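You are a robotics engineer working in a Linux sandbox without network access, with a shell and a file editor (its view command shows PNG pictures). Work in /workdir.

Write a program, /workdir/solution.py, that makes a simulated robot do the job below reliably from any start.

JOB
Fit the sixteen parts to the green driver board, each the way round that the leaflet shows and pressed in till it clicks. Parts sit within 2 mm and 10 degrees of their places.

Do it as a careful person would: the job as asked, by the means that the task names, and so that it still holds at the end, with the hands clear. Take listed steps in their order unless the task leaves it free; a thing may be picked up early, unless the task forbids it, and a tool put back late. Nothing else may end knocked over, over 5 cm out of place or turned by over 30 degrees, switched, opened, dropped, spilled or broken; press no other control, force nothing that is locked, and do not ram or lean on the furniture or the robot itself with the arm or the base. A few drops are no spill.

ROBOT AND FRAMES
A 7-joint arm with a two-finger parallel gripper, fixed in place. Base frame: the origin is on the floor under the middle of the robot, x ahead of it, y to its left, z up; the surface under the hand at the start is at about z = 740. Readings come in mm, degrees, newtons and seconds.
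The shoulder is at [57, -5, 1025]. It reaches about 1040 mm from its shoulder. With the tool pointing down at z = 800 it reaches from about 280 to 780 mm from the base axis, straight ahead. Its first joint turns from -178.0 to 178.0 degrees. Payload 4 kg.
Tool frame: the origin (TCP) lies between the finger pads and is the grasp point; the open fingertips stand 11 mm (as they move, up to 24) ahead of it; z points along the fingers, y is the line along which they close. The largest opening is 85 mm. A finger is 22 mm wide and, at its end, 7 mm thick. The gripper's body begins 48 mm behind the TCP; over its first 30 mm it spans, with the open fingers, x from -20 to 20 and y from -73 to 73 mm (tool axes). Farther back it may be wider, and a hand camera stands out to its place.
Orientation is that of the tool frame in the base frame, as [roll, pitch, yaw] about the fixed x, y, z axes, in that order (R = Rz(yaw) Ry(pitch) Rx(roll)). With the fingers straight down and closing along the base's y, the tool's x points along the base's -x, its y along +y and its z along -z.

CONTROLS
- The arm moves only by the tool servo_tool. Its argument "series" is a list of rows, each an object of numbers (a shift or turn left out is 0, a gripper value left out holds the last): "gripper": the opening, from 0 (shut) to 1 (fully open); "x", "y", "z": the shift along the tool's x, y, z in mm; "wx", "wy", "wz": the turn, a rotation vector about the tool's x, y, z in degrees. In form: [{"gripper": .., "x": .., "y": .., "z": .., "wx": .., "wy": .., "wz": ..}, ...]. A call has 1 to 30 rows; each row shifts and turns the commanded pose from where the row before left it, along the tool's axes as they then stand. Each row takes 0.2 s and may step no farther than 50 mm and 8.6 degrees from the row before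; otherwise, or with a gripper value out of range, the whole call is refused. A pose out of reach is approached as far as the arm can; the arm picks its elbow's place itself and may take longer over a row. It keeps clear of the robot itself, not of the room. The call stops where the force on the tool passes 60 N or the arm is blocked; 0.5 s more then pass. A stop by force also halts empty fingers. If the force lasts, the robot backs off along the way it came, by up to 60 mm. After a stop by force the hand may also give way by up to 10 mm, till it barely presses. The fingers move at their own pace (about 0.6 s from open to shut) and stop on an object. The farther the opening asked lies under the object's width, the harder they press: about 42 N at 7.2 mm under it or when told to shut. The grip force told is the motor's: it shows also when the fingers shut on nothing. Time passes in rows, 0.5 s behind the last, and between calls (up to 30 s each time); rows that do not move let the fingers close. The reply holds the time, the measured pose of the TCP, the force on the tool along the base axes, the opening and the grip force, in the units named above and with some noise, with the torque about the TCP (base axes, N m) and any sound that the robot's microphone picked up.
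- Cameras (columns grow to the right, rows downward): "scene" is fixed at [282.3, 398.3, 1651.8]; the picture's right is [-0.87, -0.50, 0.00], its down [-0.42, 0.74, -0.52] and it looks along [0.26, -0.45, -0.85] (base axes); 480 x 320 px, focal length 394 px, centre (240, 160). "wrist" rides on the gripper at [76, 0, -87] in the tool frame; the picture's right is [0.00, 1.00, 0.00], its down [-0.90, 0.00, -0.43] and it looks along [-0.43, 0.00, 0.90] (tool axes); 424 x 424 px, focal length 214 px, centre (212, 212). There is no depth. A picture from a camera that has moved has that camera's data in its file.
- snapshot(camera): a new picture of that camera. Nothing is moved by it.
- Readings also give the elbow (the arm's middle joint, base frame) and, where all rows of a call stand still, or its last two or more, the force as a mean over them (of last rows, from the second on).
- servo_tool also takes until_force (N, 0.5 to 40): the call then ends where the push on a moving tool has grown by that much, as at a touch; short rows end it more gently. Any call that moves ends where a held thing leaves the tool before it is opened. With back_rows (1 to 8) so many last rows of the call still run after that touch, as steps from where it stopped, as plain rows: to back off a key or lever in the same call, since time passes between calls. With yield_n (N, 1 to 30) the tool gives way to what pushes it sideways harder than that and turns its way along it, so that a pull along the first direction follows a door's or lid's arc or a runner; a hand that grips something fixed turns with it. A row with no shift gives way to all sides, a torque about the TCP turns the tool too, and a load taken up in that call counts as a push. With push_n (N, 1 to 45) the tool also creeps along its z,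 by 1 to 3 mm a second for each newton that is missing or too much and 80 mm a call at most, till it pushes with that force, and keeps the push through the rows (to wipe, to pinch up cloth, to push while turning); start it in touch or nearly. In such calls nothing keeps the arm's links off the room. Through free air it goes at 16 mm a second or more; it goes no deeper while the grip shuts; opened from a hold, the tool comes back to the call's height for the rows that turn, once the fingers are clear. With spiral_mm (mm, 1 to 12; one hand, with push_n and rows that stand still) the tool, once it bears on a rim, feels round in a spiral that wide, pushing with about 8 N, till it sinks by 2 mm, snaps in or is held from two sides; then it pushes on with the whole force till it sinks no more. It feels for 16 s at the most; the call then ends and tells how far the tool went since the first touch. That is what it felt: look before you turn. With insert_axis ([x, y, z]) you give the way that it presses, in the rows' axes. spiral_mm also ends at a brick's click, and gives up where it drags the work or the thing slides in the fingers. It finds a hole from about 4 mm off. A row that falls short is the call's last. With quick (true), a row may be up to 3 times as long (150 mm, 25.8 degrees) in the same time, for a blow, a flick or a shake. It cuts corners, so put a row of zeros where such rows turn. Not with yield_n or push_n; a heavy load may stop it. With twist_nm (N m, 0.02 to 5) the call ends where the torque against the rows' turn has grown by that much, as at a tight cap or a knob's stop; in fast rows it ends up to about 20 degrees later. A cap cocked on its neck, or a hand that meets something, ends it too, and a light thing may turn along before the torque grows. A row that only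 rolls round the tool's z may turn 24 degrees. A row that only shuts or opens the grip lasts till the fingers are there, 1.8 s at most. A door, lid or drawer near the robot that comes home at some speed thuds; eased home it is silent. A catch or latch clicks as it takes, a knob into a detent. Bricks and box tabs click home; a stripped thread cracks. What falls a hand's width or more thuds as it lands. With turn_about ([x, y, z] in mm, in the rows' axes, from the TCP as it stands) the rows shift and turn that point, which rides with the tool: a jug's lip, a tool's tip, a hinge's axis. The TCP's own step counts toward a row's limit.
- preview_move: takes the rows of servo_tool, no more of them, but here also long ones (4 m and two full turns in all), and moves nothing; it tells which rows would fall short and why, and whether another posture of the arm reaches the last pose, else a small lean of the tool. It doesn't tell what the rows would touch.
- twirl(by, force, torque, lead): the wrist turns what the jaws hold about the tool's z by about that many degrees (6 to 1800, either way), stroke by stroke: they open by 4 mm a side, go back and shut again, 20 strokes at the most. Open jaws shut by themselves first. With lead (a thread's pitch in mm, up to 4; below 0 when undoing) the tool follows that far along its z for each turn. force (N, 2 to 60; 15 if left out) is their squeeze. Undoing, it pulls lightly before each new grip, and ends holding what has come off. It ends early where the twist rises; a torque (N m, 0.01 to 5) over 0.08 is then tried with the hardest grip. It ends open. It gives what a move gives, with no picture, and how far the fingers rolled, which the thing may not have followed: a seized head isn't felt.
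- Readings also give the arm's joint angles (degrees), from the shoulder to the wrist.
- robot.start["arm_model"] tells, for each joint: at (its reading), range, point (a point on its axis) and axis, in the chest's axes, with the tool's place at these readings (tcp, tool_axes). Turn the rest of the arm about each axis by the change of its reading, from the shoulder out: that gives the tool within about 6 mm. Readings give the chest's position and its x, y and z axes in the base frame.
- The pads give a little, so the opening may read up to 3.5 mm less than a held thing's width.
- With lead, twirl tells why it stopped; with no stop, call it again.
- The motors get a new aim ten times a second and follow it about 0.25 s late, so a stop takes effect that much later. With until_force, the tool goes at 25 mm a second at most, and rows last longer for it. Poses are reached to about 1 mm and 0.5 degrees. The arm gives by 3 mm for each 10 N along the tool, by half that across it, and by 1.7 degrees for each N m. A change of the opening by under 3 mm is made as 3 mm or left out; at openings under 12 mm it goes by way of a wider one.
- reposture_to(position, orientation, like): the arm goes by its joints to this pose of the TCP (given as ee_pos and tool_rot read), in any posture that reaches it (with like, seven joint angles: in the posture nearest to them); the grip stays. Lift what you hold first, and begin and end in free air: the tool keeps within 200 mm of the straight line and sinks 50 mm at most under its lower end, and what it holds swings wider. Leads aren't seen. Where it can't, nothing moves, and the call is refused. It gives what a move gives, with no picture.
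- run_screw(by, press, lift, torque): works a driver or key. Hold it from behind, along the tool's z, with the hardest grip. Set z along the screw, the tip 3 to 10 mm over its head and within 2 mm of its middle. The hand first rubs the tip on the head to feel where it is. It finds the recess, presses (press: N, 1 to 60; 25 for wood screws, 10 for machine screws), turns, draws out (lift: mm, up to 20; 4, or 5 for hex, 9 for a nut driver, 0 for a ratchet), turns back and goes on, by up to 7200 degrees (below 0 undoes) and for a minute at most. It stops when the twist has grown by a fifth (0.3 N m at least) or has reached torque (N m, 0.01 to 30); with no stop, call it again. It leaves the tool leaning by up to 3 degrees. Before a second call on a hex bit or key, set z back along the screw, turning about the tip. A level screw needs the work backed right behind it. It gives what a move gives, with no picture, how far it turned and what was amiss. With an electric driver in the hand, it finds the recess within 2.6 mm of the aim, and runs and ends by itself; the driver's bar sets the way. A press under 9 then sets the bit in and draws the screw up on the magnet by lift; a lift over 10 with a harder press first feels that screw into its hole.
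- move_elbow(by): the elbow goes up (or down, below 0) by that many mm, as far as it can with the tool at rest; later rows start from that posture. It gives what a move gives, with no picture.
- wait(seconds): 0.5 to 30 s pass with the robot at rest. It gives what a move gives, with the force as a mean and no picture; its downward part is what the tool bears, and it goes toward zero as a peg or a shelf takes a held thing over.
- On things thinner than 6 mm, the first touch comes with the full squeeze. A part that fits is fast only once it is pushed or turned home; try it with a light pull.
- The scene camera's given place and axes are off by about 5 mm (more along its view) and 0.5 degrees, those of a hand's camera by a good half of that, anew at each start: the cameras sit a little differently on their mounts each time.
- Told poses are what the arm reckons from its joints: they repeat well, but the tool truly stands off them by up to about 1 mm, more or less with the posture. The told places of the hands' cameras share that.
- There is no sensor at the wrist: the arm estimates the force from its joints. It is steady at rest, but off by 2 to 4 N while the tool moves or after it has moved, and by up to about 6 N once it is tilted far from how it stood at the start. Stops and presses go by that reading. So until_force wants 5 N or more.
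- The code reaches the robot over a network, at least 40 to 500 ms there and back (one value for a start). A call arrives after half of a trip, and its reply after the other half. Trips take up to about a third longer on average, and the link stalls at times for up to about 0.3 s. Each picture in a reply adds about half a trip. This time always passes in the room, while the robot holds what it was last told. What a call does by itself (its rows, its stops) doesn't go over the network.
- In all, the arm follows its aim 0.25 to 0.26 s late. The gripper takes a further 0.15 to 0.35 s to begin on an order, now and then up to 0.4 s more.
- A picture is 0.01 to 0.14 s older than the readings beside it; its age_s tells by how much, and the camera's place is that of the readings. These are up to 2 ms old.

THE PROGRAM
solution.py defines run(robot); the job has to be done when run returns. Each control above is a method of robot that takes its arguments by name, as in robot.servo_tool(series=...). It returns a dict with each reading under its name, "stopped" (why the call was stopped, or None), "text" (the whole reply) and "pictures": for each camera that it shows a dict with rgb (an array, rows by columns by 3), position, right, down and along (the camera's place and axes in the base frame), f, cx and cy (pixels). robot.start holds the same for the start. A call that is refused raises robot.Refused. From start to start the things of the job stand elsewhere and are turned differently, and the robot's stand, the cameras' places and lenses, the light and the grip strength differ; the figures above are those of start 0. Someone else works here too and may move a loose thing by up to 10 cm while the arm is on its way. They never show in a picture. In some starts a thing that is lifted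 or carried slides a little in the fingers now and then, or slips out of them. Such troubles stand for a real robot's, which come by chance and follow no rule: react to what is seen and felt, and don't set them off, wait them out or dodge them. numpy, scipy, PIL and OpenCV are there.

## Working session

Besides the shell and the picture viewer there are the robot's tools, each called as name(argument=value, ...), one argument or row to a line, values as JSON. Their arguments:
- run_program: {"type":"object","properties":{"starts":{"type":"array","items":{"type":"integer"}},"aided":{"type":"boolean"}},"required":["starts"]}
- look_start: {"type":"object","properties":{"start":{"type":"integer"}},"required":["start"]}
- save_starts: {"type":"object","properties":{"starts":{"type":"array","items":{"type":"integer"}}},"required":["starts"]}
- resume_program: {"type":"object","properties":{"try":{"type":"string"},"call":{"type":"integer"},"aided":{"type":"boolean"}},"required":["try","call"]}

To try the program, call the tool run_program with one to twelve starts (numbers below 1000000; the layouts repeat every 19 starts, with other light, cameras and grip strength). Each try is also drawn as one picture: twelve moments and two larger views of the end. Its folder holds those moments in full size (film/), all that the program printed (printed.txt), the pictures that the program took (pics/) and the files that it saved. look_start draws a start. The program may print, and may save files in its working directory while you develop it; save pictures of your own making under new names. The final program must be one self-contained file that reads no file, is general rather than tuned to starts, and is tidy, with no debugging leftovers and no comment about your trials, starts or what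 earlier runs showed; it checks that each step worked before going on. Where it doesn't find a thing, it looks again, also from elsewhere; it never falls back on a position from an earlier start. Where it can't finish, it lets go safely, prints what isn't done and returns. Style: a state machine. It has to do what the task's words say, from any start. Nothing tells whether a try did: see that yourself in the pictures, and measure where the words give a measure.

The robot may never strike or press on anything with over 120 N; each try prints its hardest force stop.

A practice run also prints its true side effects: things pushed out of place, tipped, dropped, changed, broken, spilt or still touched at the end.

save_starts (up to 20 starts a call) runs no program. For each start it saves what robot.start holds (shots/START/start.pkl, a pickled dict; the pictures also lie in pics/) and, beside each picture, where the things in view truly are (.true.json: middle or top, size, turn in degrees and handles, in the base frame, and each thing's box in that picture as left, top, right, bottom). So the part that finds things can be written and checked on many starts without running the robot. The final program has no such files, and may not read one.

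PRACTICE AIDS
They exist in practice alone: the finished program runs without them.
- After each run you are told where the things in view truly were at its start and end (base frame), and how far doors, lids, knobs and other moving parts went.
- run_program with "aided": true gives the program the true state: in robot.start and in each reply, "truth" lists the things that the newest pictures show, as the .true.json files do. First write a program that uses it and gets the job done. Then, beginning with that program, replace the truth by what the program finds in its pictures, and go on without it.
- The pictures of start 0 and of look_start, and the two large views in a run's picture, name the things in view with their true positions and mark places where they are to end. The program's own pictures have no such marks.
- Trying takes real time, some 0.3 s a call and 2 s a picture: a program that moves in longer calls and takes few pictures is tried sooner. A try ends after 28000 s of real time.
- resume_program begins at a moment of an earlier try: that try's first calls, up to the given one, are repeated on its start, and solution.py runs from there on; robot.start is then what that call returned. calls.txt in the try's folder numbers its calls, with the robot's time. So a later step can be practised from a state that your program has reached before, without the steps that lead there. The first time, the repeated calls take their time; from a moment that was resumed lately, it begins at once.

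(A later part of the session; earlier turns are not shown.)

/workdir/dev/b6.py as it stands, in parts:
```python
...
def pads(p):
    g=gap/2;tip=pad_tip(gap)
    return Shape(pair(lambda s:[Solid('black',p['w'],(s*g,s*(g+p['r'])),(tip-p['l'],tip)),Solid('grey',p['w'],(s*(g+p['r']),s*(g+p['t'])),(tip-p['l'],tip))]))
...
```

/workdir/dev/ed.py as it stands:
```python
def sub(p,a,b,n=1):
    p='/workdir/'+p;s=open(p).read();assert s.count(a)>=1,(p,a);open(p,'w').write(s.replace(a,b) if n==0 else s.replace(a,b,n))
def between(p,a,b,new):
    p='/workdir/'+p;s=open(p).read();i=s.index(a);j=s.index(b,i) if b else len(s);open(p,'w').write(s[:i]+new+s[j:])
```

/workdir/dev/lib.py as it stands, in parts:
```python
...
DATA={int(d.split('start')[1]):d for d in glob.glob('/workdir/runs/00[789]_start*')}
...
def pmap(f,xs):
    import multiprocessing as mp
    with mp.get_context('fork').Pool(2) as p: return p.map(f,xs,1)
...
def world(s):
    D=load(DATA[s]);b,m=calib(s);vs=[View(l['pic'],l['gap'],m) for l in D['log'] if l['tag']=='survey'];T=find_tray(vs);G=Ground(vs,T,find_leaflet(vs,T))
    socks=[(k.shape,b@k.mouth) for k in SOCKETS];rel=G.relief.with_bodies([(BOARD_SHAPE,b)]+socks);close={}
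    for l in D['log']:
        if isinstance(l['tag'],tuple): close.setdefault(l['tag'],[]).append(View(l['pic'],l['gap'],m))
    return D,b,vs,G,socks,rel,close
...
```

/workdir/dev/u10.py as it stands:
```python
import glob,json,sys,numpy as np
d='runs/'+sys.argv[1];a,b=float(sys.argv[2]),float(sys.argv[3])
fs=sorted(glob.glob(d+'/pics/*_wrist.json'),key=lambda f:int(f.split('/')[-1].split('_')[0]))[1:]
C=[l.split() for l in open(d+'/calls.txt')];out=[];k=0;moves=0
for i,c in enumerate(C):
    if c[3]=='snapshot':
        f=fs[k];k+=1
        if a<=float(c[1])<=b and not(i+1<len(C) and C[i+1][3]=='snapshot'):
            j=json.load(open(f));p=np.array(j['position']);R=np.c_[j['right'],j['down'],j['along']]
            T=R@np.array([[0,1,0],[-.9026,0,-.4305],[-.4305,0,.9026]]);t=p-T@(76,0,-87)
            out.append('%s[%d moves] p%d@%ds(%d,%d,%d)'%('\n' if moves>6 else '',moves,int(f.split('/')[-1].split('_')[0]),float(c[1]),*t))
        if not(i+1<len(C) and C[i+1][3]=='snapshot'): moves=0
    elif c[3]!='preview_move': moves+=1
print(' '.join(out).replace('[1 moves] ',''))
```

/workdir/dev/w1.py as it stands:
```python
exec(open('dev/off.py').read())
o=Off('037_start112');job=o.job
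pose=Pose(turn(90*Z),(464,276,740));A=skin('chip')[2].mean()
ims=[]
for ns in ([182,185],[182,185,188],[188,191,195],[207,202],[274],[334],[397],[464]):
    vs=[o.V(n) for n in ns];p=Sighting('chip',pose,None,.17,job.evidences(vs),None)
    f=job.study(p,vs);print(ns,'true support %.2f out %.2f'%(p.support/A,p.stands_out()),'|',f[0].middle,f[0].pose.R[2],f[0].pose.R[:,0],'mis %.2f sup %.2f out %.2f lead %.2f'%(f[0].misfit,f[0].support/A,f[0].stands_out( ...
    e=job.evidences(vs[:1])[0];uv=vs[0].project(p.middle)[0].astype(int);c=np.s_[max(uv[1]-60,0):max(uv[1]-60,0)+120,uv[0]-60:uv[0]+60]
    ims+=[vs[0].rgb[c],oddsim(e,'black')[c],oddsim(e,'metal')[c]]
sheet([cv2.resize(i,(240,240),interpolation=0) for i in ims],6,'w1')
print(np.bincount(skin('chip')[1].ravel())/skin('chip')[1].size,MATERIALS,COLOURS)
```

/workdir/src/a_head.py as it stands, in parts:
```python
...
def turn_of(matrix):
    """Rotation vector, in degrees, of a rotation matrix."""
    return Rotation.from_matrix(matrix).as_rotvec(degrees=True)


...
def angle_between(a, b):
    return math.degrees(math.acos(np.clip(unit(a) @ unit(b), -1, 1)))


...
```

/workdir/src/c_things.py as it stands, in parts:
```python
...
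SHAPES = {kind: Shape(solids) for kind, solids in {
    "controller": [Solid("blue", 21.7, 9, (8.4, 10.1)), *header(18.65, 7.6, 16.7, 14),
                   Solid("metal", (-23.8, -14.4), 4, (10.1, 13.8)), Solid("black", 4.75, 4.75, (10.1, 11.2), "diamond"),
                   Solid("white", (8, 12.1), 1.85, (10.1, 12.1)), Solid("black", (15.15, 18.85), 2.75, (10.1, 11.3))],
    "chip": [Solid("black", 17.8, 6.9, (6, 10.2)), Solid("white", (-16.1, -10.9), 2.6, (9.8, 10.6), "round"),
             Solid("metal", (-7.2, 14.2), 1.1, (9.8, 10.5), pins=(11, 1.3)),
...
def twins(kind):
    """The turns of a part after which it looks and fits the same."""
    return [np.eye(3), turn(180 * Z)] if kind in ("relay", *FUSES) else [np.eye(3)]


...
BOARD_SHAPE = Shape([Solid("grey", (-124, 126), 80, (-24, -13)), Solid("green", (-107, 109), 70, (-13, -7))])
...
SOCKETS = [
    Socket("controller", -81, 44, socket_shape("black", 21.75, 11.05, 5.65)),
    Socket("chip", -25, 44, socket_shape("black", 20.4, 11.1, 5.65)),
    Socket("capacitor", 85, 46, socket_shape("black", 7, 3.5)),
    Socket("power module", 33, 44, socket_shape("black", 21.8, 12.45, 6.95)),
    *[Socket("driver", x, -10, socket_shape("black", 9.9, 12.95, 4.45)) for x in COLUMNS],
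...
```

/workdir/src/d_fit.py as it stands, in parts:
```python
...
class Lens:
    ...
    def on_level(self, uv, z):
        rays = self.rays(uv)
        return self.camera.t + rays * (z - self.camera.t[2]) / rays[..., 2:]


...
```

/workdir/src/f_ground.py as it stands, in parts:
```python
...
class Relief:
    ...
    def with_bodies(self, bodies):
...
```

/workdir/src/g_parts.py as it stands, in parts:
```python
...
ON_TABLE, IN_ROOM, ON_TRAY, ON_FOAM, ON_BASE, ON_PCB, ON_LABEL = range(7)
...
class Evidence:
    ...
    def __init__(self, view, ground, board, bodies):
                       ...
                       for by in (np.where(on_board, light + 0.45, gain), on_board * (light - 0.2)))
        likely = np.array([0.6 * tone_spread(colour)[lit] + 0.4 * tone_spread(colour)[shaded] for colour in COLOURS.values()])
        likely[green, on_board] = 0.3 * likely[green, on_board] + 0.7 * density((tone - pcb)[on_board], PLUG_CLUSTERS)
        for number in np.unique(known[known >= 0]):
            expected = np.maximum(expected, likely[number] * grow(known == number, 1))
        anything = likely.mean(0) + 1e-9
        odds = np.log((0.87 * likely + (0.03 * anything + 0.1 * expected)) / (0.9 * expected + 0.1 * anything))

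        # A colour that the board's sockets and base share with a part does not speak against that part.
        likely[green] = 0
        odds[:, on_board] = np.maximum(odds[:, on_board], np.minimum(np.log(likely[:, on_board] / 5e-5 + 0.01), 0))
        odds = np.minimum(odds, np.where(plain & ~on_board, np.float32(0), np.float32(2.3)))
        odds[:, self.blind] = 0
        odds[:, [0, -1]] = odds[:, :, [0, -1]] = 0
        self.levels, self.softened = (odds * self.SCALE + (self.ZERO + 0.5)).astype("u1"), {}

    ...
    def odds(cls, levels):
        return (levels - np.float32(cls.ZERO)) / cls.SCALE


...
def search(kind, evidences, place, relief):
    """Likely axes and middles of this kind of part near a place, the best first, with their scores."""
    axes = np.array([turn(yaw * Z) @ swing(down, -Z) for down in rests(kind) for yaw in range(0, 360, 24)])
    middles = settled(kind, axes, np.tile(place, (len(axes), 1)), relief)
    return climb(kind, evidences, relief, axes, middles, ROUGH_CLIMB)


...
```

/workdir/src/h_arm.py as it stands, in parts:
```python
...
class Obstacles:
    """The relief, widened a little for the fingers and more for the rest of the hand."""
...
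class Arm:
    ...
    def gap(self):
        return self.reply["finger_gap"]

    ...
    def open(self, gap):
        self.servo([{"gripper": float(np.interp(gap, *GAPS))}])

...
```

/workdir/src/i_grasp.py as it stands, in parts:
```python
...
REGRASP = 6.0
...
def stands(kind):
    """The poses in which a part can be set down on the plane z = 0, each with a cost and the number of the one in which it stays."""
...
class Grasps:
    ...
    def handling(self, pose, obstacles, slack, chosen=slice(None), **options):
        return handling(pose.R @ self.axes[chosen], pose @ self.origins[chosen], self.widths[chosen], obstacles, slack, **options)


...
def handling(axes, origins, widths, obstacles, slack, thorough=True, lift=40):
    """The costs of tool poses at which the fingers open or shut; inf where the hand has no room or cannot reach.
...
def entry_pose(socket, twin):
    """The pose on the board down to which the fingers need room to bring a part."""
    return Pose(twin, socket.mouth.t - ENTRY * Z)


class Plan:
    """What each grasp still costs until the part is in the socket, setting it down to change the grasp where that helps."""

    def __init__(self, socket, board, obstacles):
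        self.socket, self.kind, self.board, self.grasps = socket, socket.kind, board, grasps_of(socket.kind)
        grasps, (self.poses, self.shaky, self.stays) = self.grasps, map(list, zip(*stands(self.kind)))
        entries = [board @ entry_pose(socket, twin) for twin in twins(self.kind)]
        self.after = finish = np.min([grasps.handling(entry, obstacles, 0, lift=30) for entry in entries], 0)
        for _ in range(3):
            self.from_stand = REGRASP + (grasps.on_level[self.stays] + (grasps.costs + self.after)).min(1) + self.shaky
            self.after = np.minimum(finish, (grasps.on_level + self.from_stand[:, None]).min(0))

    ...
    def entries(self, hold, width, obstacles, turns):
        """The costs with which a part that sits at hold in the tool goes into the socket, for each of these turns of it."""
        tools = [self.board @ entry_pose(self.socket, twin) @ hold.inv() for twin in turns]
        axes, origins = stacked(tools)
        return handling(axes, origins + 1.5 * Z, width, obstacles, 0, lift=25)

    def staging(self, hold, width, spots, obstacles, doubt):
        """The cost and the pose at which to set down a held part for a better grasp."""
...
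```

View /workdir/pics/w2.png

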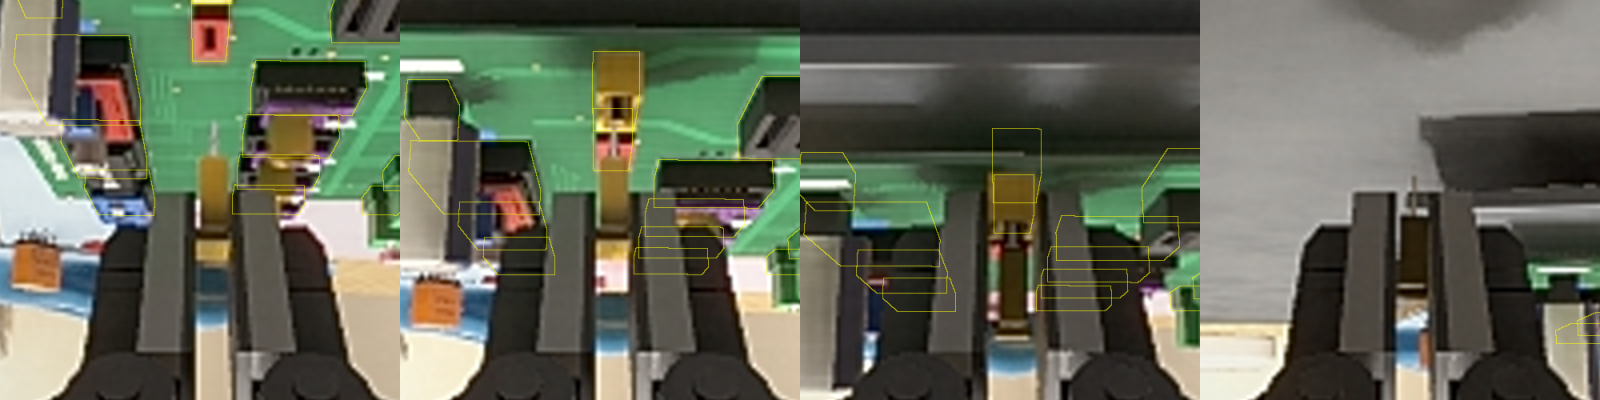

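```bash
cd /workdir
cat dev/u9.py; cat dev/trace.py; ls runs | tail -50 | tr '\n' ' '
```

```text
exec(open('dev/lib.py').read())
import re
for pre in sys.argv[1:]:
  for d in sorted(glob.glob(f'runs/{pre}_start*')):
    if not os.path.exists(d+'/ev.pkl'): continue
    EV,S=pickle.load(open(d+'/ev.pkl','rb'));V={e[1]:e for e in EV if e[0]=='view'};L=open(d+'/x.txt').read().split('\n')
    kind=None;out=[];grip=None
    for i,l in enumerate(L):
        if m:=re.match(r"#\d+ t\d+ INSPECT \('([a-z ]+)'",l): kind=m[1]
        if kind!='capacitor': continue
        if m:=re.search(r'grip ask0.0 gap\S+ f(\S+)',l): grip=m[1]
        if m:=re.search(r'grasp \S+ w\S+ s\S+ tilt(\S+)',l): tilt=m[1]
        if m:=re.match(r'#(\d+) t\d+ INSERT',l):
            n=max(k for k in V if k<=int(m[1]));T=V[n][4] or [];c=[t for t in T if t['name']=='capacitor'];b=[t for t in T if t['name']=='driver board']
            roll=c and b and (c[0]['yaw']-b[0]['yaw']+180)%360-180
            o=[e for e in EV if e[0]=='offset' and e[1]<=int(m[1])][-1];est=turn_of(o[3][0])[2]
            s='';j=i+1
            while not re.match(r'#\d+ t\d+ ',L[j]):
                if mm:=re.search(r'bear (\d+).*depth \S+/(\S+)',L[j]): s+=' '+mm[2]+('*' if 'snap' in L[j] else '')
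                j+=1
            out.append('[f%s t%s roll %s est %.0f tl%s:%s %s]'%(grip,tilt,roll,est,c and c[0].get('tilt'),s,L[j].split()[2][:4]))
    if out: print(d[5:],' '.join(out))


# ======== development trace
import pickle, time, traceback, sys
LOG=open('x.txt','w');np.set_printoptions(precision=1,suppress=True,linewidth=200)
def say(*a): print(*a,file=LOG,flush=True)
class Spy:
    def __init__(s,r): s.r,s.start,s.Refused,s.n,s.pics=r,r.start,r.Refused,globals().get('CALL0',0),0
    def __getattr__(s,name):
        def f(**k):
            try: o=getattr(s.r,name)(**k)
            except s.Refused as e: say('    REFUSED',name,str(e)[:90]);raise
            s.n+=1
            if name=='snapshot':
                s.pics+=1;s.truth=o.get('truth')
                if o.get('heard'): say('    #%d snap heard'%s.n,o['heard'])
                return o
            if name=='preview_move': s.text=o['text'];return o
            st=(o['stopped'] or '').replace('; the commanded pose is now the measured one','').replace('the force on the tool changed by as much as was asked','TOUCH').split('; the comm')[0]
            if (st or o.get('heard') or name=='reposture_to') and 'push_n' not in k or k.get('push_n') and any(f.name=='drag' for f in traceback.extract_stack(limit=6)): say('    #%d'%s.n,name[:5],{a:b for a,b in k.items() if a in('push_n','spiral_mm')} or '',np.array(o['ee_pos']),'F',np.array(o['force']),'gap',o['finger_gap'],st,o.get('heard') or '')
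            s.last=o;return o
        return f
EV=[]
def P(p): return (p.R,p.t)
def wrap(owner,name,after):
    f=owner[name] if isinstance(owner,dict) else getattr(owner,name)
    def g(*a,**k):
        r=f(*a,**k);after(r,*a,**k);return r
    owner.__setitem__(name,g) if isinstance(owner,dict) else setattr(owner,name,g)
G=globals()
def tl(R): return '%+d'%(angle_between(R[:,2],-Z)*np.sign(R[2,0]+1e-6))
def _look(v,arm): v.n=arm.robot.n;v.force=arm.reply['force'];EV.append(('view',v.n,arm.gap,P(arm.mount),arm.robot.truth,v.told.t))
wrap(Arm,'look',_look)
def _study(r,job,part,views):
    if r: b=r[0];say('   study',part.kind,len(views),b.middle,'tilt%d'%angle_between(b.pose.R[:,2],Z),'sup%d mis%.2f lead%.2f so%.2f'%(b.support,b.misfit,lead(r),b.stands_out()));EV.append(('study',[v.n for v in views],b.kind,P(b.pose)))
wrap(Job,'study',_study)
def _inhand(h,kind,view,hold,others,jarred):
    m=SHAPES[kind].middle
    say('   #%d hand'%view.n,h@m-hold@m,turn_of(h.R@hold.R.T),'gap',view.gap);EV.append(('hand',view.n,kind,P(view.tool@h),P(hold)))
wrap(G,'in_hand',_inhand)
def _fb(r,views,board,softs,*a,**k):
    if views: EV.append(('board',[v.n for v in views],P(r[0]),P(board),r[2]))
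    say('   board',len(views),r[0].t-board.t,turn_of(r[0].R@board.R.T),'mis%.2f'%r[2])
wrap(G,'fit_board',_fb)
def _ab(r,views,board,socket,*a):
    EV.append(('local',[v.n for v in views],P(r[0]),P(board),r[1]))
    say('      local',r[0]@socket.mouth.t-board@socket.mouth.t,turn_of(r[0].R@board.R.T),'n%d mis%.2f'%(len(r[1]),np.median(r[1] or [0])))
wrap(G,'adjust_board',_ab)
def _obs(r,job):
    if not r: t=job.arm.measured();o=job.offset(t@job.hold,job.local);say('      offset',o.t,turn_of(o.R));EV.append(('offset',job.arm.robot.n,job.socket.kind,P(o),job.misses,P(job.local@Pose(job.twin,job.socket.mouth.t)),P(t)))
wrap(Job,'observe',_obs)
def _bear(r,job,force,*a):
    arm=job.arm;tip='tip%.1f'%job.tipped.angle_to(job.local) if job.tipped is not job.local else ''
    if job.hold: o=job.offset(arm.measured()@job.hold,job.tipped);d=(o.t[:2],'depth %.1f/%.1f'%(-o.t[2],-job.offset(arm.measured()@job.gripped,job.tipped).t[2]),turn_of(o.R))
    else: d=('height %.1f'%sys._getframe(2).f_locals['height'](),)
    say('    #%d bear'%arm.robot.n,force,*d,'F',job.tipped.R.T@arm.reply['force'],'g%.1f'%arm.gap,tip,arm.reply.get('heard') or '',(arm.reply['stopped'] or '')[:40])
wrap(Job,'bear',_bear)
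wrap(Plan,'first_grasp',lambda r,pl,pose,*a:say('   grasp',r and ('%.1f w%.1f s%.1f tilt%s'%(r[0],r[2],r[3],tl((pose@r[1]).R)))))
wrap(G,'rough_grasp',lambda r,part,*a:say('   rough',r and ('%.1f w%.1f tilt%s'%(r[0],r[2],tl((part.pose@r[1]).R)))))
wrap(Plan,'staging',lambda r,pl,hold,*a:say('   staging %.1f'%r[0],r[1] and (r[1].t,'down',-r[1].R[2],tl((r[1]@hold.inv()).R))))
wrap(G,'spot_parts',lambda r,*a:r and say('   spotted',[(p.kind[:6],p.middle.round().astype(int).tolist()) for p in r]))
wrap(Arm,'can_follow',lambda r,arm,poses:r or say('   cannot',arm.aim.t,tl(arm.aim.R),np.array(arm.reply['joint angles']),'->',poses[-1].t,tl(poses[-1].R),arm.robot.text[17:90]))
_S=Sighting.__init__
def _sight(s,*a):
    _S(s,*a);who=sys._getframe(1).f_code.co_name
    if who in('pick','verify'):
        j=sys._getframe(1).f_locals['self'];EV.append((who,[v.n for v in s.views],s.kind,P(s.pose)))
        say('   #%d seen'%s.views[-1].n,*((s.middle-j.part.middle,) if who=='pick' else (j.offset(s.pose,j.board).t,turn_of(j.offset(s.pose,j.board).R))),'sup%d mis%.2f'%(s.support,s.misfit))
Sighting.__init__=_sight
def light(p): return p and (p.kind,P(p.pose),p.support,p.misfit)
def run(robot):
    spy=Spy(robot);job=Job(spy);state=job.survey;t0=time.time();STATES={}
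    if G.get('PROFILE'): import cProfile;prof=cProfile.Profile(time.process_time);prof.enable()
    if 'RESTORE' in G: state=RESTORE(job)
    try:
        while state:
            if state.__name__=='choose':
                STATES[spy.n]=dict(board=P(job.board),mount=P(job.arm.mount),aim=P(job.arm.aim),loose=[light(p) for p in job.loose],fitted={SOCKETS.index(s):P(p) for s,p in job.fitted.items()},
                    tray=P(job.ground.tray),leaflet=P(job.ground.leaflet));STATES['ground']=(job.ground.open,job.ground.relief.heights.astype('i2'))
            say('#%d t%d %s'%(spy.n,job.arm.reply['t'],state.__name__.upper()),(job.socket.kind,SOCKETS.index(job.socket)) if state.__name__ in('inspect','seek') else '')
            state=state()
            if 'HOOK' in G: state=HOOK(job,state)
            if time.time()-t0>G.get('BUDGET',3000) and state and state.__name__ in('choose','inspect','seek','survey'): say('OUT OF TIME');state=job.leave
            pickle.dump((EV,STATES),open('ev.pkl','wb'))
    except Exception: say(traceback.format_exc());print(traceback.format_exc()[-600:])
    if G.get('PROFILE'): prof.disable();prof.dump_stats('prof.out')
    import resource;print('MB',resource.getrusage(0).ru_maxrss//1024,end=' ')
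    print('fitted',len(job.fitted),'calls',spy.n,'pics',spy.pics,'real %d cpu %d sim %d'%(time.time()-t0,time.process_time(),job.arm.reply['t']),'fails',{SOCKETS.index(k[1]):v for k,v in job.tries.items() if isinstance(k,tuple) and k[0]=='failures' and v})
wrap(G,'dragging',lambda r,part,board,*a:say('   dragging',board.inv()@part.middle,r and ('%.1f gap%d tilt%s'%(r[0],r[2],tl(r[1].R)),board.R.T@r[3])))
_open=Arm.open
def _o(arm,gap):
    _open(arm,gap)
    if sys._getframe(1).f_code.co_name=='grip': say('      grip ask%.1f gap%.1f f%.1f'%(gap,arm.gap,arm.reply['grasp_force']))
Arm.open=_o
_grip=Arm.grip
def _g(arm,width):
    L=sys._getframe(1).f_locals;t=arm.measured();ob=L['obstacles']
    say('      at grip: planned gap %.1f now %.1f sunk %.1f/%.1f'%(L['gap'],ob.exact.clearance(t@hand_points(round(arm.gap,1),0)[0]),L['sunk'],L['self'].bedding().clearance(L['seen'].pose@L['part'].shape.tips)))
    _grip(arm,width)
Arm.grip=_g
031_start7 031_start8 032_start18 032_start38 032_start39 032_start40 032_start41 032_start43 032_start50 032_start52 033_start42 033_start44 033_start47 033_start53 033_start55 033_start59 033_start62 033_start71 034_start100 034_start101 034_start102 034_start103 034_start104 034_start105 034_start106 034_start107 035_start100 035_start101 035_start102 035_start103 035_start104 035_start105 035_start106 035_start107 036_start10 036_start103 036_start44 036_start52 036_start72 036_start73 036_start74 036_start75 037_start108 037_start109 037_start110 037_start111 037_start112 037_start113 037_start114 037_start115 
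```

```bash
cd /workdir; cat > dev/u11.py <<'EOF'
import glob,re,sys,os
kinds=sys.argv[1].split(',')
for pre in sys.argv[2:]:
  for d in sorted(glob.glob(f'runs/{pre}_start*')):
    if not os.path.exists(d+'/x.txt'): continue
    L=open(d+'/x.txt').read().split('\n');kind=None;out=[];grip=None
    for i,l in enumerate(L):
        if m:=re.match(r"#\d+ t\d+ INSPECT \('([a-z ]+)'",l): kind=m[1]
        if not kind or not any(k in kind for k in kinds): continue
        if m:=re.search(r'grip ask0.0 gap(\S+) f(\S+)',l): gap,grip=m[1],m[2]
        if m:=re.match(r'#(\d+) t\d+ INSERT',l):
            s='';j=i+1;gs=[]
            while j<len(L)-1 and not re.match(r'#\d+ t\d+ ',L[j]):
                if mm:=re.search(r'bear (\d+).*depth \S+/(\S+).* g(\S+)',L[j]): s+=' '+mm[2]+('*' if 'snap' in L[j] else '');gs.append(float(mm[3]))
                j+=1
            out.append('[f%d g%s%+.1f:%s %s]'%(float(grip or 0),gap,max(gs or [0])-float(gap),s,(L[j].split()+['']*3)[2][:3]))
    if out: print(d[5:8]+d[14:],' '.join(out))
EOF
python3 dev/u11.py fuse 032 033 035 036
```

```text
03218 [f28 g19.6+0.0: -1.4 -0.2 5.2* 5.1 REL] [f27 g19.2+0.0: -1.6 1.1 5.1* 5.1 REL]
03238 [f25 g19.2+0.0: -0.1 2.2 3.3 9.7* 9.6 REL] [f29 g19.2+0.0: 0.3 2.4 6.1* 6.1 REL]
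03239 [f29 g19.2+0.0: -1.8 0.3 2.0 5.7* 5.7 REL] [f29 g19.2+0.0: -1.7 0.4 1.6 5.4* 5.4 REL]
03240 [f40 g20.0+0.0: -1.6 -1.5 -0.6 -0.6 -0.6 ALI] [f40 g20.0-0.4: -1.0 5.0 5.5 5.5 5.7 5.7 REL] [f41 g19.2+0.0: 0.3 1.5 3.6 6.7* 6.6 REL] [f41 g19.2+0.0: -1.8 -0.1 2.0 5.1* 5.1 REL]
03241 [f37 g5.7-0.5: 0.6 2.5 6.7* 6.7 REL] [f39 g19.5+0.0: -4.4 -4.4 -4.3 -4.4 -4.4 ALI] [f39 g19.5+0.0: 0.8 0.8 0.8 0.8 0.7 ALI] [f39 g19.5+0.0: -3.3 -2.4 -2.3 -1.5 -1.5 ALI] [f39 g19.5+0.0: -1.3 0.9 0.9 0.9 0.8 PUT] [f39 g19.5+0.0: -0.7 1.0 2.7 6.3* 6.3 REL]
03243 [f30 g19.2+0.0: 0.2 2.4 5.8* 5.8 REL] [f30 g19.6+0.0: -0.1 1.8 2.6 8.9* 8.9 REL]
03250 [f37 g19.5+0.0: -0.1 2.1 6.1* 6.1 REL] [f37 g19.1+0.0: -0.3 2.2 6.5* 6.5 REL]
03252 [f26 g19.6+0.0: 0.2 1.6 6.4* 5.6 REL] [f27 g19.6+0.0: -0.1 -0.3 5.8* 5.9 REL]
03342 [f40 g19.5+0.0: -0.4 2.0 5.7* 5.6 REL] [f36 g19.8+0.0: -2.2 -2.1 -1.1 -0.3 -0.3 ALI] [f36 g19.8-0.3: -0.4 -0.1 -0.0 0.5 0.5 ALI] [f36 g19.8-0.3: 1.5 3.4 7.1* 7.1 REL]
03344 [f24 g19.6+0.8: -0.7 -0.5 0.1 5.3 4.9 PUT] [f25 g19.2+0.0: 0.1 1.6 3.4 6.6* 6.4 REL] [f24 g19.6+0.0: -1.1 1.1 5.7* 5.6 REL]
03347 [f36 g19.8+0.0: 0.7 1.2 1.3 7.1* 6.8 REL] [f36 g19.8+0.0: 2.7 2.7 2.7 2.6 2.8 2.7 ALI] [f36 g19.8+0.0: 2.9 2.9 2.9 2.9 2.9 REL] [f36 g19.8+0.0: -4.8 -4.8 -4.7 -4.8 -4.7 ALI] [f36 g19.8+0.0: -3.5 2.5 2.6 2.6 2.4 2.6 REL] [f31 g19.4+0.0: 0.4 2.2 6.6* 6.6 REL]
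03353 [f34 g19.2+0.0: 1.4 4.0 7.4* 7.1 REL] [f34 g19.2+0.0: 0.9 2.3 6.7* 6.7 REL]
03355 [f36 g19.5+0.0: 0.1 2.4 6.2* 6.1 REL] [f36 g20.0-0.5: -0.8 -0.7 -0.3 7.5* 7.6 REL]
03359 [f35 g19.5+0.0: -0.8 0.7 2.7 7.8* 7.8 REL] [f41 g19.2+0.0: -0.6 1.2 3.1 6.5* 6.5 REL]
03362 [f29 g19.1+0.0: 1.3 3.6 6.4* 6.4 REL] [f28 g19.9+0.0: 2.5 2.9 8.6 8.6 PUT] [f29 g19.5+0.0: -0.8 -0.2 2.3 8.1* 8.2 REL]
03371 [f33 g20.0+0.0: -1.7 -2.4 -1.7 6.3 6.3 PUT] [f33 g19.2+0.0: 1.1 2.8 6.4* 6.4 REL] [f34 g19.6+0.0: 0.4 0.6 5.9* 6.3 REL]
03610 [f26 g19.6+0.0: -0.4 1.4 5.1* 5.1 REL] [f27 g19.2+0.0: 0.0 1.7 6.3* 6.3 REL]
036103 [f23 g19.6+0.0: -2.0 0.2 1.6 8.3* 8.2 REL] [f7 g5.5+1.7: 1.4 4.3 8.7 8.7 13.8 14.0 PUT] [f7 g5.1+0.0: 2.7 3.2 3.5 3.7 4.0 3.0 ALI] [f7 g5.1+0.0: 4.3 7.8 7.9 8.0 7.9 ALI] [f7 g5.1+0.0: 2.3 8.1 9.4 13.6 13.5 PUT] [f22 g19.2+0.0: -2.0 1.8 1.9 1.9 1.8 1.8 ALI] [f22 g19.2+0.0: 0.7 2.8 6.7* 6.7 REL]
03644 [f24 g19.2+0.0: 1.3 2.6 4.1 6.7* 6.7 REL] [f24 g19.6+0.0: -1.3 -2.0 3.0* 3.0 REL]
03652 [f26 g19.6+0.0: -0.4 0.9 5.2* 5.0 REL] [f26 g19.6+0.0: 0.1 -0.6 5.5* 6.5 REL]
03672 [f41 g19.4+0.0: 0.6 2.8 6.5* 5.7 REL] [f35 g19.4+0.0: 1.5 3.8 7.4* 7.0 REL]
03673 [f29 g19.2+0.0: -1.9 2.4 6.2* 5.9 REL] [f34 g19.7+0.0: -0.6 1.2 1.3 6.2* 4.5 REL]
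03674 [f42 g19.7+0.0: 0.4 -0.7 2.6* 2.6 REL] [f42 g19.2+0.0: 0.1 -0.2 3.2* 5.0 REL]
03675 [f33 g19.2+0.0: 0.2 1.2 3.2 5.4* 5.7 REL] [f32 g19.5+0.0: -1.5 -1.4 -1.1 -1.2 -1.2 ALI] [f32 g19.5-0.3: -0.8 -0.8 -0.8 -0.6 -0.6 ALI] [f32 g19.5-0.3: -0.1 1.3 5.8* 5.8 REL]
```

```bash
cd /workdir; cat > /tmp/e.py <<'EOF'
exec(open('dev/ed.py').read())
sub('src/i_grasp.py', '''        self.after = finish = np.min([grasps.handling(entry, obstacles, 0, lift=30) for entry in entries], 0)
''','''        self.after = finish = np.min([grasps.handling(entry, obstacles, 0, lift=30) for entry in entries], 0) + looseness(grasps.widths)
''')
sub('src/i_grasp.py', '''        return handling(axes, origins + 1.5 * Z, width, obstacles, 0, lift=25)

    def staging''','''        return handling(axes, origins + 1.5 * Z, width, obstacles, 0, lift=25) + looseness(width)

    def staging''')
sub('src/i_grasp.py', '''class Plan:
''','''def looseness(width):
    """The cost of pushing a part home in a grip of this width. Held by its flat sides, a fuse swivels between the pads."""
    return 25 * (width < 6)


class Plan:
''')
EOF
python3 /tmp/e.py
cat > dev/w3.py <<'EOF'
exec(open('dev/lib.py').read())
print([(np.round(-p.R[2],1).tolist(),round(c,1)) for p,c,_ in stands('red fuse')])
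def f(s):
    D,b,vs,G,socks,rel,close=world(s);out='%2d (%d,%d) %4d'%(s,*b.t[:2],turn_of(b.R)[2])
    for k in (12,13):
        so=SOCKETS[k];ob=Obstacles(G.relief.with_bodies([(BOARD_SHAPE,b)]+socks+[(SHAPES[x.kind],b@x.home) for x in SOCKETS[:k]]))
        pl=Plan(so,b,ob);g=pl.grasps
        fin=np.min([g.handling(b@entry_pose(so,t),ob,0,lift=30) for t in twins(so.kind)],0)
        flat=[i for i,p in enumerate(pl.poses) if abs(p.R[2,1])>.9][0]
        tot=g.on_level[flat]+g.costs+fin;w=g.widths>6;j=np.where(w,tot,np.inf).argmin()
        out+=' | end %.1f flat %.1f direct %.1f (tilt %d) from_stand %s'%((fin+g.costs)[w].min(),(fin+g.costs)[~w].min(),tot[j],angle_between(g.axes[j][:,2],-Z),np.round(pl.from_stand-REGRASP,0))
    return out
for l in pmap(f,sorted(DATA)): print(l)
EOF
time python3 dev/w3.py
```

```text
[([-0.0, -1.0, -0.1], 0), ([-0.0, 1.0, -0.1], 0), ([0.0, -0.0, 1.0], 0), ([-1.0, -0.0, -0.0], 0), ([1.0, -0.0, -0.0], 0)]
19 (514,-127)   59 | end 1.6 flat 2.3 direct 9.1 (tilt 30) from_stand [ 9.  9. 45. 31. 31.] | end 2.6 flat 2.1 direct 9.7 (tilt 37) from_stand [10. 10. 45. 32. 32.]
20 (586,144)  100 | end 1.6 flat 2.1 direct 11.5 (tilt 30) from_stand [11. 11. 45. 31. 31.] | end 2.6 flat 2.1 direct 11.6 (tilt 30) from_stand [12. 12. 45. 32. 32.]
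21 (504,-24)  116 | end 1.7 flat 2.6 direct 8.9 (tilt 37) from_stand [ 9.  9. 45. 32. 32.] | end 2.6 flat 2.2 direct 9.2 (tilt 37) from_stand [ 9.  9. 45. 32. 32.]
22 (643,36)  177 | end 1.6 flat 2.1 direct 9.1 (tilt 37) from_stand [ 9.  9. 45. 32. 32.] | end 2.6 flat 2.1 direct 9.3 (tilt 37) from_stand [ 9.  9. 45. 32. 32.]
23 (536,-31)    9 | end 1.6 flat 2.1 direct 9.1 (tilt 37) from_stand [ 9.  9. 45. 32. 32.] | end 2.6 flat 2.1 direct 9.4 (tilt 37) from_stand [ 9.  9. 46. 32. 32.]
24 (494,-10) -158 | end 1.7 flat 2.3 direct 9.9 (tilt 52) from_stand [10. 10. 45. 31. 31.] | end 2.6 flat 2.2 direct 9.7 (tilt 37) from_stand [10. 10. 45. 31. 31.]
25 (564,56)   19 | end 1.6 flat 2.3 direct 9.1 (tilt 37) from_stand [ 9.  9. 45. 32. 32.] | end 2.6 flat 2.1 direct 9.4 (tilt 37) from_stand [ 9.  9. 46. 32. 32.]
26 (589,87)   23 | end 1.6 flat 2.3 direct 9.1 (tilt 30) from_stand [ 9.  9. 45. 32. 32.] | end 2.6 flat 2.1 direct 9.4 (tilt 37) from_stand [ 9.  9. 46. 32. 32.]
27 (597,-59)  179 | end 1.6 flat 2.1 direct 9.1 (tilt 37) from_stand [ 9.  9. 45. 31. 31.] | end 2.6 flat 2.1 direct 9.4 (tilt 37) from_stand [ 9.  9. 45. 31. 31.]
28 (618,141)  -14 | end 1.6 flat 2.3 direct 9.1 (tilt 37) from_stand [ 9.  9. 45. 32. 32.] | end 2.6 flat 2.1 direct 9.4 (tilt 37) from_stand [ 9.  9. 45. 32. 32.]
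29 (587,-11) -165 | end 1.6 flat 2.4 direct 9.1 (tilt 37) from_stand [ 9.  9. 45. 32. 32.] | end 2.6 flat 2.1 direct 9.4 (tilt 37) from_stand [ 9.  9. 45. 32. 32.]
30 (589,86)  -89 | end 1.6 flat 2.1 direct 9.8 (tilt 45) from_stand [10. 10. 45. 32. 32.] | end 2.6 flat 2.1 direct 10.0 (tilt 45) from_stand [10. 10. 45. 32. 32.]
31 (521,-55)   68 | end 1.6 flat 2.1 direct 9.1 (tilt 30) from_stand [ 9.  9. 45. 31. 31.] | end 2.6 flat 2.1 direct 9.6 (tilt 37) from_stand [10. 10. 45. 32. 32.]
32 (578,-82)  -15 | end 1.6 flat 2.3 direct 9.1 (tilt 37) from_stand [ 9.  9. 45. 32. 32.] | end 2.6 flat 2.1 direct 9.6 (tilt 45) from_stand [10. 10. 46. 32. 32.]
33 (579,97) -168 | end 1.6 flat 2.5 direct 9.1 (tilt 37) from_stand [ 9.  9. 45. 32. 32.] | end 2.6 flat 2.1 direct 9.4 (tilt 37) from_stand [ 9.  9. 45. 32. 32.]
34 (585,-22) -177 | end 1.6 flat 2.1 direct 9.1 (tilt 37) from_stand [ 9.  9. 45. 32. 32.] | end 2.6 flat 2.1 direct 9.3 (tilt 37) from_stand [ 9.  9. 45. 32. 32.]
35 (524,11)  150 | end 1.6 flat 2.5 direct 9.0 (tilt 37) from_stand [ 9.  9. 45. 32. 32.] | end 2.6 flat 2.1 direct 9.3 (tilt 37) from_stand [ 9.  9. 45. 31. 31.]
36 (564,34)    0 | end 1.6 flat 2.6 direct 9.1 (tilt 37) from_stand [ 9.  9. 45. 32. 32.] | end 2.6 flat 2.1 direct 9.4 (tilt 37) from_stand [ 9.  9. 46. 32. 32.]
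37 (505,141) -176 | end 1.6 flat 2.1 direct 9.1 (tilt 37) from_stand [ 9.  9. 45. 31. 31.] | end 2.6 flat 2.1 direct 9.3 (tilt 37) from_stand [ 9.  9. 45. 32. 32.]
real	0m44.393s
user	1m22.186s
sys	0m0.694s
```

```bash
cd /workdir; for r in 033_start44 033_start62 033_start71 036_start103; do echo == $r; python3 - $r <<'EOF'
import re,sys
L=open('runs/'+sys.argv[1]+'/x.txt').read().split('\n');kind=None
for i,l in enumerate(L):
    if m:=re.match(r"#\d+ t\d+ INSPECT \('([a-z ]+)'",l): kind=m[1]
    if kind and 'fuse' in kind and ' PUT_ASIDE' in l and any('bear' in x for x in L[i-5:i]):
        j=i
        while 'INSERT' not in L[j]: j-=1
        print('\n'.join(x[:150] for x in L[j-1:i+3]))
        k=i
        while 'local' not in L[k]: k+=1
        print('  ...next',L[k][:100])
EOF
done
```

```text
== 033_start44
      offset [-0.2  0.1  3.9] [0.1 0.2 0.1]
#1182 t1835 INSERT 
    #1184 bear 5 [0.7 0. ] depth -0.3/-0.7 [ 0.1 -0.5  0.1] F [-0.5  0.4  3.7] g19.6   
    #1185 bear 11 [0.6 0.2] depth -0.1/-0.5 [-0.3 -0.3  0. ] F [-1.  -2.4 11.3] g19.6   
    #1186 bear 17 [0.2 0. ] depth 0.5/0.1 [-0.6  0.  -0.1] F [-0.4 -1.9 16.7] g19.6   
    #1187 bear 24 [-2.8  3. ] depth 5.7/5.3 [-0.8  0.7 -0.5] F [ 7.4 -2.6 23.9] g20.4   
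    #1188 bear 7 [-2.1  2.8] depth 5.3/4.9 [ 0.   0.2 -0.6] F [ 3.3 -2.4  7.1] g20.4   
    #1189 servo  [657.   80.8 793.5] F [-1.4  0.7  0.4] gap 8.4 stopped in row 2: the held thing left the tool 
#1191 t1855 PUT_ASIDE 
#1191 t1855 LOST 
#1192 t1857 SEEK ('yellow fuse', 12)
  ...next       local [0.  0.1 0.3] [ 0.2 -0.  -0.3] n9 mis0.11
== 033_start62
      offset [0.2 0.  4.7] [-0.3 -0.2  0.1]
#830 t1161 INSERT 
    #832 bear 5 [ 0.2 -1.8] depth 3.6/2.5 [ 0.  -1.3  0.3] F [ 0.4 -4.4  2.4] g19.9   
    #833 bear 17 [-0.1 -2.3] depth 3.9/2.9 [ 0.6 -1.   0.4] F [ 1.1 -7.7 16.2] g19.9   
    #834 bear 24 [-1.6 -0. ] depth 9.6/8.6 [ 0.9 -0.6  0.3] F [-1.5 -2.3 16.6] g19.1   
    #835 bear 7 [-1.5 -0.1] depth 9.7/8.6 [ 0.5 -0.7  0.4] F [-2.3 -1.3  8.4] g19.1   
#838 t1176 PUT_ASIDE 
#847 t1187 INSPECT ('red fuse', 13)
   study red fuse 2 [ 540.2 -177.2  751.8] tilt88 sup589 mis0.18 lead0.38 so1.00
  ...next       local [-0.4 -0.6  0.1] [ 0. -0. -0.] n4 mis0.16
== 033_start71
      offset [-0.2  0.3  5.3] [0.4 0.4 0.2]
#938 t1467 INSERT 
    #940 bear 5 [ 0.3 -0.3] depth -0.2/-1.7 [ 0.5 -0.1  0.2] F [ 2.8 -2.7  4.4] g20.0   
    #941 bear 11 [ 0.  -0.2] depth -0.8/-2.4 [ 0.6 -0.1  0.2] F [ 1.  -2.9  9.8] g20.0 tip2.7  
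    #942 bear 17 [-0.8 -0.3] depth -0.1/-1.7 [0.7 0.  0.3] F [-0.1 -5.1 15.8] g20.0 tip2.7  
    #943 bear 24 [0.2 2. ] depth 7.8/6.3 [1.  0.  0.2] F [-0.  -1.8 14.4] g19.2 tip2.7  
    #944 bear 7 [0.3 1.9] depth 7.9/6.3 [ 0.7 -0.1  0.1] F [ 0.7 -0.8  7.3] g19.2 tip2.7  
#947 t1486 PUT_ASIDE 
   cannot [484.5  87.8 795.3] -53 [65.3 63.5 40.4 95.3 14.  55.9 55.5] -> [ 575.9 -139.   791.5] -53  row 18, 19, 20, 21 (row 18: joint 7 at its end (
#958 t1505 INSPECT ('yellow fuse', 12)
  ...next       local [-0.5  0.1 -0.1] [-0.1  0.  -0.2] n9 mis0.08
== 036_start103
      offset [ 1.1 -0.6  5.7] [-0.2 -0.5 -0.2]
#1967 t2888 INSERT 
    #1969 bear 5 [ 0.5 -0.1] depth -0.4/1.4 [-0.2 -0.4 -0.2] F [ 2.6 -1.5  4.2] g5.5   
    #1970 bear 11 [-0.8 -0.2] depth 2.5/4.3 [-0.2  0.  -0.2] F [ 3.3 -1.7 12. ] g5.5   
    #1971 bear 17 [-1.9 -0.7] depth 6.9/8.7 [-0.3  0.  -0.3] F [ 5.6 -0.3 16. ] g7.2   
    #1972 bear 24 [-1.8 -0.7] depth 6.9/8.7 [-0.4 -0.1 -0.3] F [ 6.3  0.4 23.4] g7.2   
    #1973 bear 31 [-0.6 -0.4] depth 12.0/13.8 [-0.3 -0.5 -0.3] F [-6.9  0.2 31. ] g7.2   
    #1974 bear 7 [-0.5 -0.4] depth 12.1/14.0 [-0.3 -0.2 -0.4] F [2.4 0.7 7.1] g7.2   
   #1979 hand [ 0.1 -0.3  0.1] [-0.3 -0.4  0.1] gap 7.2
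#1980 t2912 PUT_ASIDE 
#1991 t2926 INSPECT ('red fuse', 13)
   study red fuse 2 [541.2 112.7 758.9] tilt3 sup234 mis0.36 lead0.15 so0.99
  ...next       local [-1.7  0.3  0.4] [-0.  -0.  -0.8] n9 mis0.25
      offset [-2.   0.5  4.9] [ 0.  -0.1 -0.2]
#2057 t3018 INSERT 
    #2059 bear 5 [-2.4  0.4] depth 1.6/2.3 [ 0.5  0.6 -0.2] F [ 1.5 -0.2  3.4] g5.1   
    #2060 bear 11 [-1.8 -0.7] depth 7.5/8.1 [ 0.4  0.4 -0.2] F [ 2.4  0.8 10.2] g5.1   
    #2061 bear 17 [-2.  -0.8] depth 8.8/9.4 [ 0.4  0.4 -0.3] F [ 2.7  1.4 16.5] g5.1   
    #2062 bear 24 [-3.8 -1. ] depth 13.0/13.6 [ 0.7  0.1 -0.3] F [ 6.1  2.2 23.2] g5.1   
    #2063 bear 7 [-4.  -0.8] depth 12.9/13.5 [ 0.7  0.3 -0.4] F [3.1 1.7 8.1] g5.1   
#2066 t3037 PUT_ASIDE 
#2076 t3049 INSPECT ('red fuse', 13)
   study red fuse 2 [541.5 102.6 752. ] tilt88 sup570 mis0.64 lead0.20 so1.00
  ...next       local [-1.3  1.4 -0.5] [ 0.  -0.  -0.3] n9 mis0.43
```

```bash
cd /workdir; cat > /tmp/e.py <<'EOF'
exec(open('dev/ed.py').read())
sub('src/g_parts.py', '''        # A colour that the board's sockets and base share with a part does not speak against that part.
        likely[green] = 0
        odds[:, on_board] = np.maximum(odds[:, on_board], np.minimum(np.log(likely[:, on_board] / 5e-5 + 0.01), 0))
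''','''        # A colour that the board's sockets and base or, among edges, the mat share with a part does not speak against that part.
        likely[green], alike = 0, on_board | (region == ON_TABLE) & ~plain
        odds[:, alike] = np.maximum(odds[:, alike], np.minimum(np.log(likely[:, alike] / 5e-5 + 0.01), 0))
''')
EOF
python3 /tmp/e.py; python3 dev/w1.py; cat dev/p9.py
```

```text
[182, 185] true support 0.51 out 0.39 | [464.66 276.81 745.94] [ 0.   -0.01  1.  ] [-0.  1.  0.] mis 0.27 sup 0.62 out 0.48 lead 0.25 True
[182, 185, 188] true support 0.52 out 0.45 | [464.62 276.76 746.03] [ 0.   -0.01  1.  ] [-0.  1.  0.] mis 0.31 sup 0.61 out 0.54 lead 0.23 True
[188, 191, 195] true support 0.89 out 0.57 | [464.3  276.49 745.39] [ 0.   -0.01  1.  ] [-0.  1.  0.] mis 0.26 sup 0.95 out 0.67 lead 0.26 True
[207, 202] true support 0.17 out 0.25 | [463.36 277.03 740.1 ] [0.39 0.06 0.92] [0.07 0.92 0.39] mis 0.44 sup 0.52 out 0.33 lead 0.06 False
[274] true support 0.51 out 0.68 | [465.03 279.26 748.32] [-0.01 -0.04  1.  ] [-0.01  1.   -0.01] mis 0.25 sup 0.66 out 0.75 lead 0.24 True
[334] true support 0.66 out 0.69 | [465.24 277.55 743.4 ] [ 0.04 -0.1   0.99] [-0.01  1.    0.04] mis 0.23 sup 0.70 out 0.72 lead 0.29 True
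[397] true support 1.50 out 0.55 | [463.43 276.88 745.64] [0.04 0.19 0.98] [-0.    1.    0.04] mis 0.18 sup 1.45 out 0.48 lead 0.24 True
[464] true support 0.39 out 0.29 | [463.88 276.96 739.05] [ 0.17 -0.15  0.97] [0.03 0.98 0.17] mis 0.47 sup 0.44 out 0.29 lead 0.24 False
[0.6  0.   0.39 0.01] ['black', 'grey', 'metal', 'white', 'gold', 'yellow', 'orange', 'red', 'maroon', 'purple', 'navy', 'blue', 'green'] {'black': (39, 36, 34), 'grey': (80, 76, 73), 'metal': (145, 134, 124), 'white': (190, 181, 170), 'gold': (118, 84, 34), 'yellow': (187, 142, 34), 'orange': (170, 87, 32), 'red': (162, 47, 40), 'maroon': (105, 33, 28), 'purple': (72, 39, 76), 'navy': (49, 50, 77), 'blue': (47, 66, 116), 'green': (56, 107, 58)}
from lib import *
import collections
def f(s):
    D,b,vs,G,socks,rel,close=world(s);t0=time.process_time();want=collections.Counter(k.kind for k in SOCKETS);found=[]
    for rnd in range(3):
        E=[Evidence(v,G,b,socks+[(x.shape,x.pose) for x in found]) for v in vs];new=spot_parts(E,want,G,rel,lambda p:not any(map(p.overlaps,found)));found+=new;want-=collections.Counter(x.kind for x in new)
        if not want or not new:break
    T=[(KIND[n],np.array(P)) for n,P in close];msg=[];st=[];ims=[]
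    for k,P in T:
        d=min([np.linalg.norm((x.middle-P)[:2]) for x in found if x.kind==k]+[999])
        if d>17: msg.append('MISS %s %s'%(k,P));ims+=[text(overlay(e.view,SHAPES[k],Pose(t=P-SHAPES[k].middle),half=30,scale=3,col=(0,0,0)),'%d miss %s'%(s,k)) for e in showing(E,P,2)]
    for x in found:
        d=min([np.linalg.norm((x.middle-P)[:2]) for k,P in T if x.kind==k]+[999]);r=x.support/skin(x.kind)[2].mean();so=x.stands_out()
        if d>17: msg.append('FALSE %s %s %.2f so%.2f'%(x.kind,x.middle.round(),r,so));ims+=[text(overlay(e.view,x.shape,x.pose,half=30,scale=3),'%d false %s'%(s,x.kind)) for e in showing(E,x.middle,2)]
        else: st.append((x.kind,d,r,so))
    print(s,rnd,round(time.process_time()-t0,1),*msg,flush=True);return st,ims
R=pmap(f,sorted(DATA));S=[x for r in R for x in r[0]]
for k in SHAPES: print(k,np.percentile([x[1] for x in S if x[0]==k],[50,100]),np.percentile([x[2] for x in S if x[0]==k],[0,10,50]),np.percentile([x[3] for x in S if x[0]==k],[0,10,50]))
sheet([i for r in R for i in r[1]][:48],8,'a')
```

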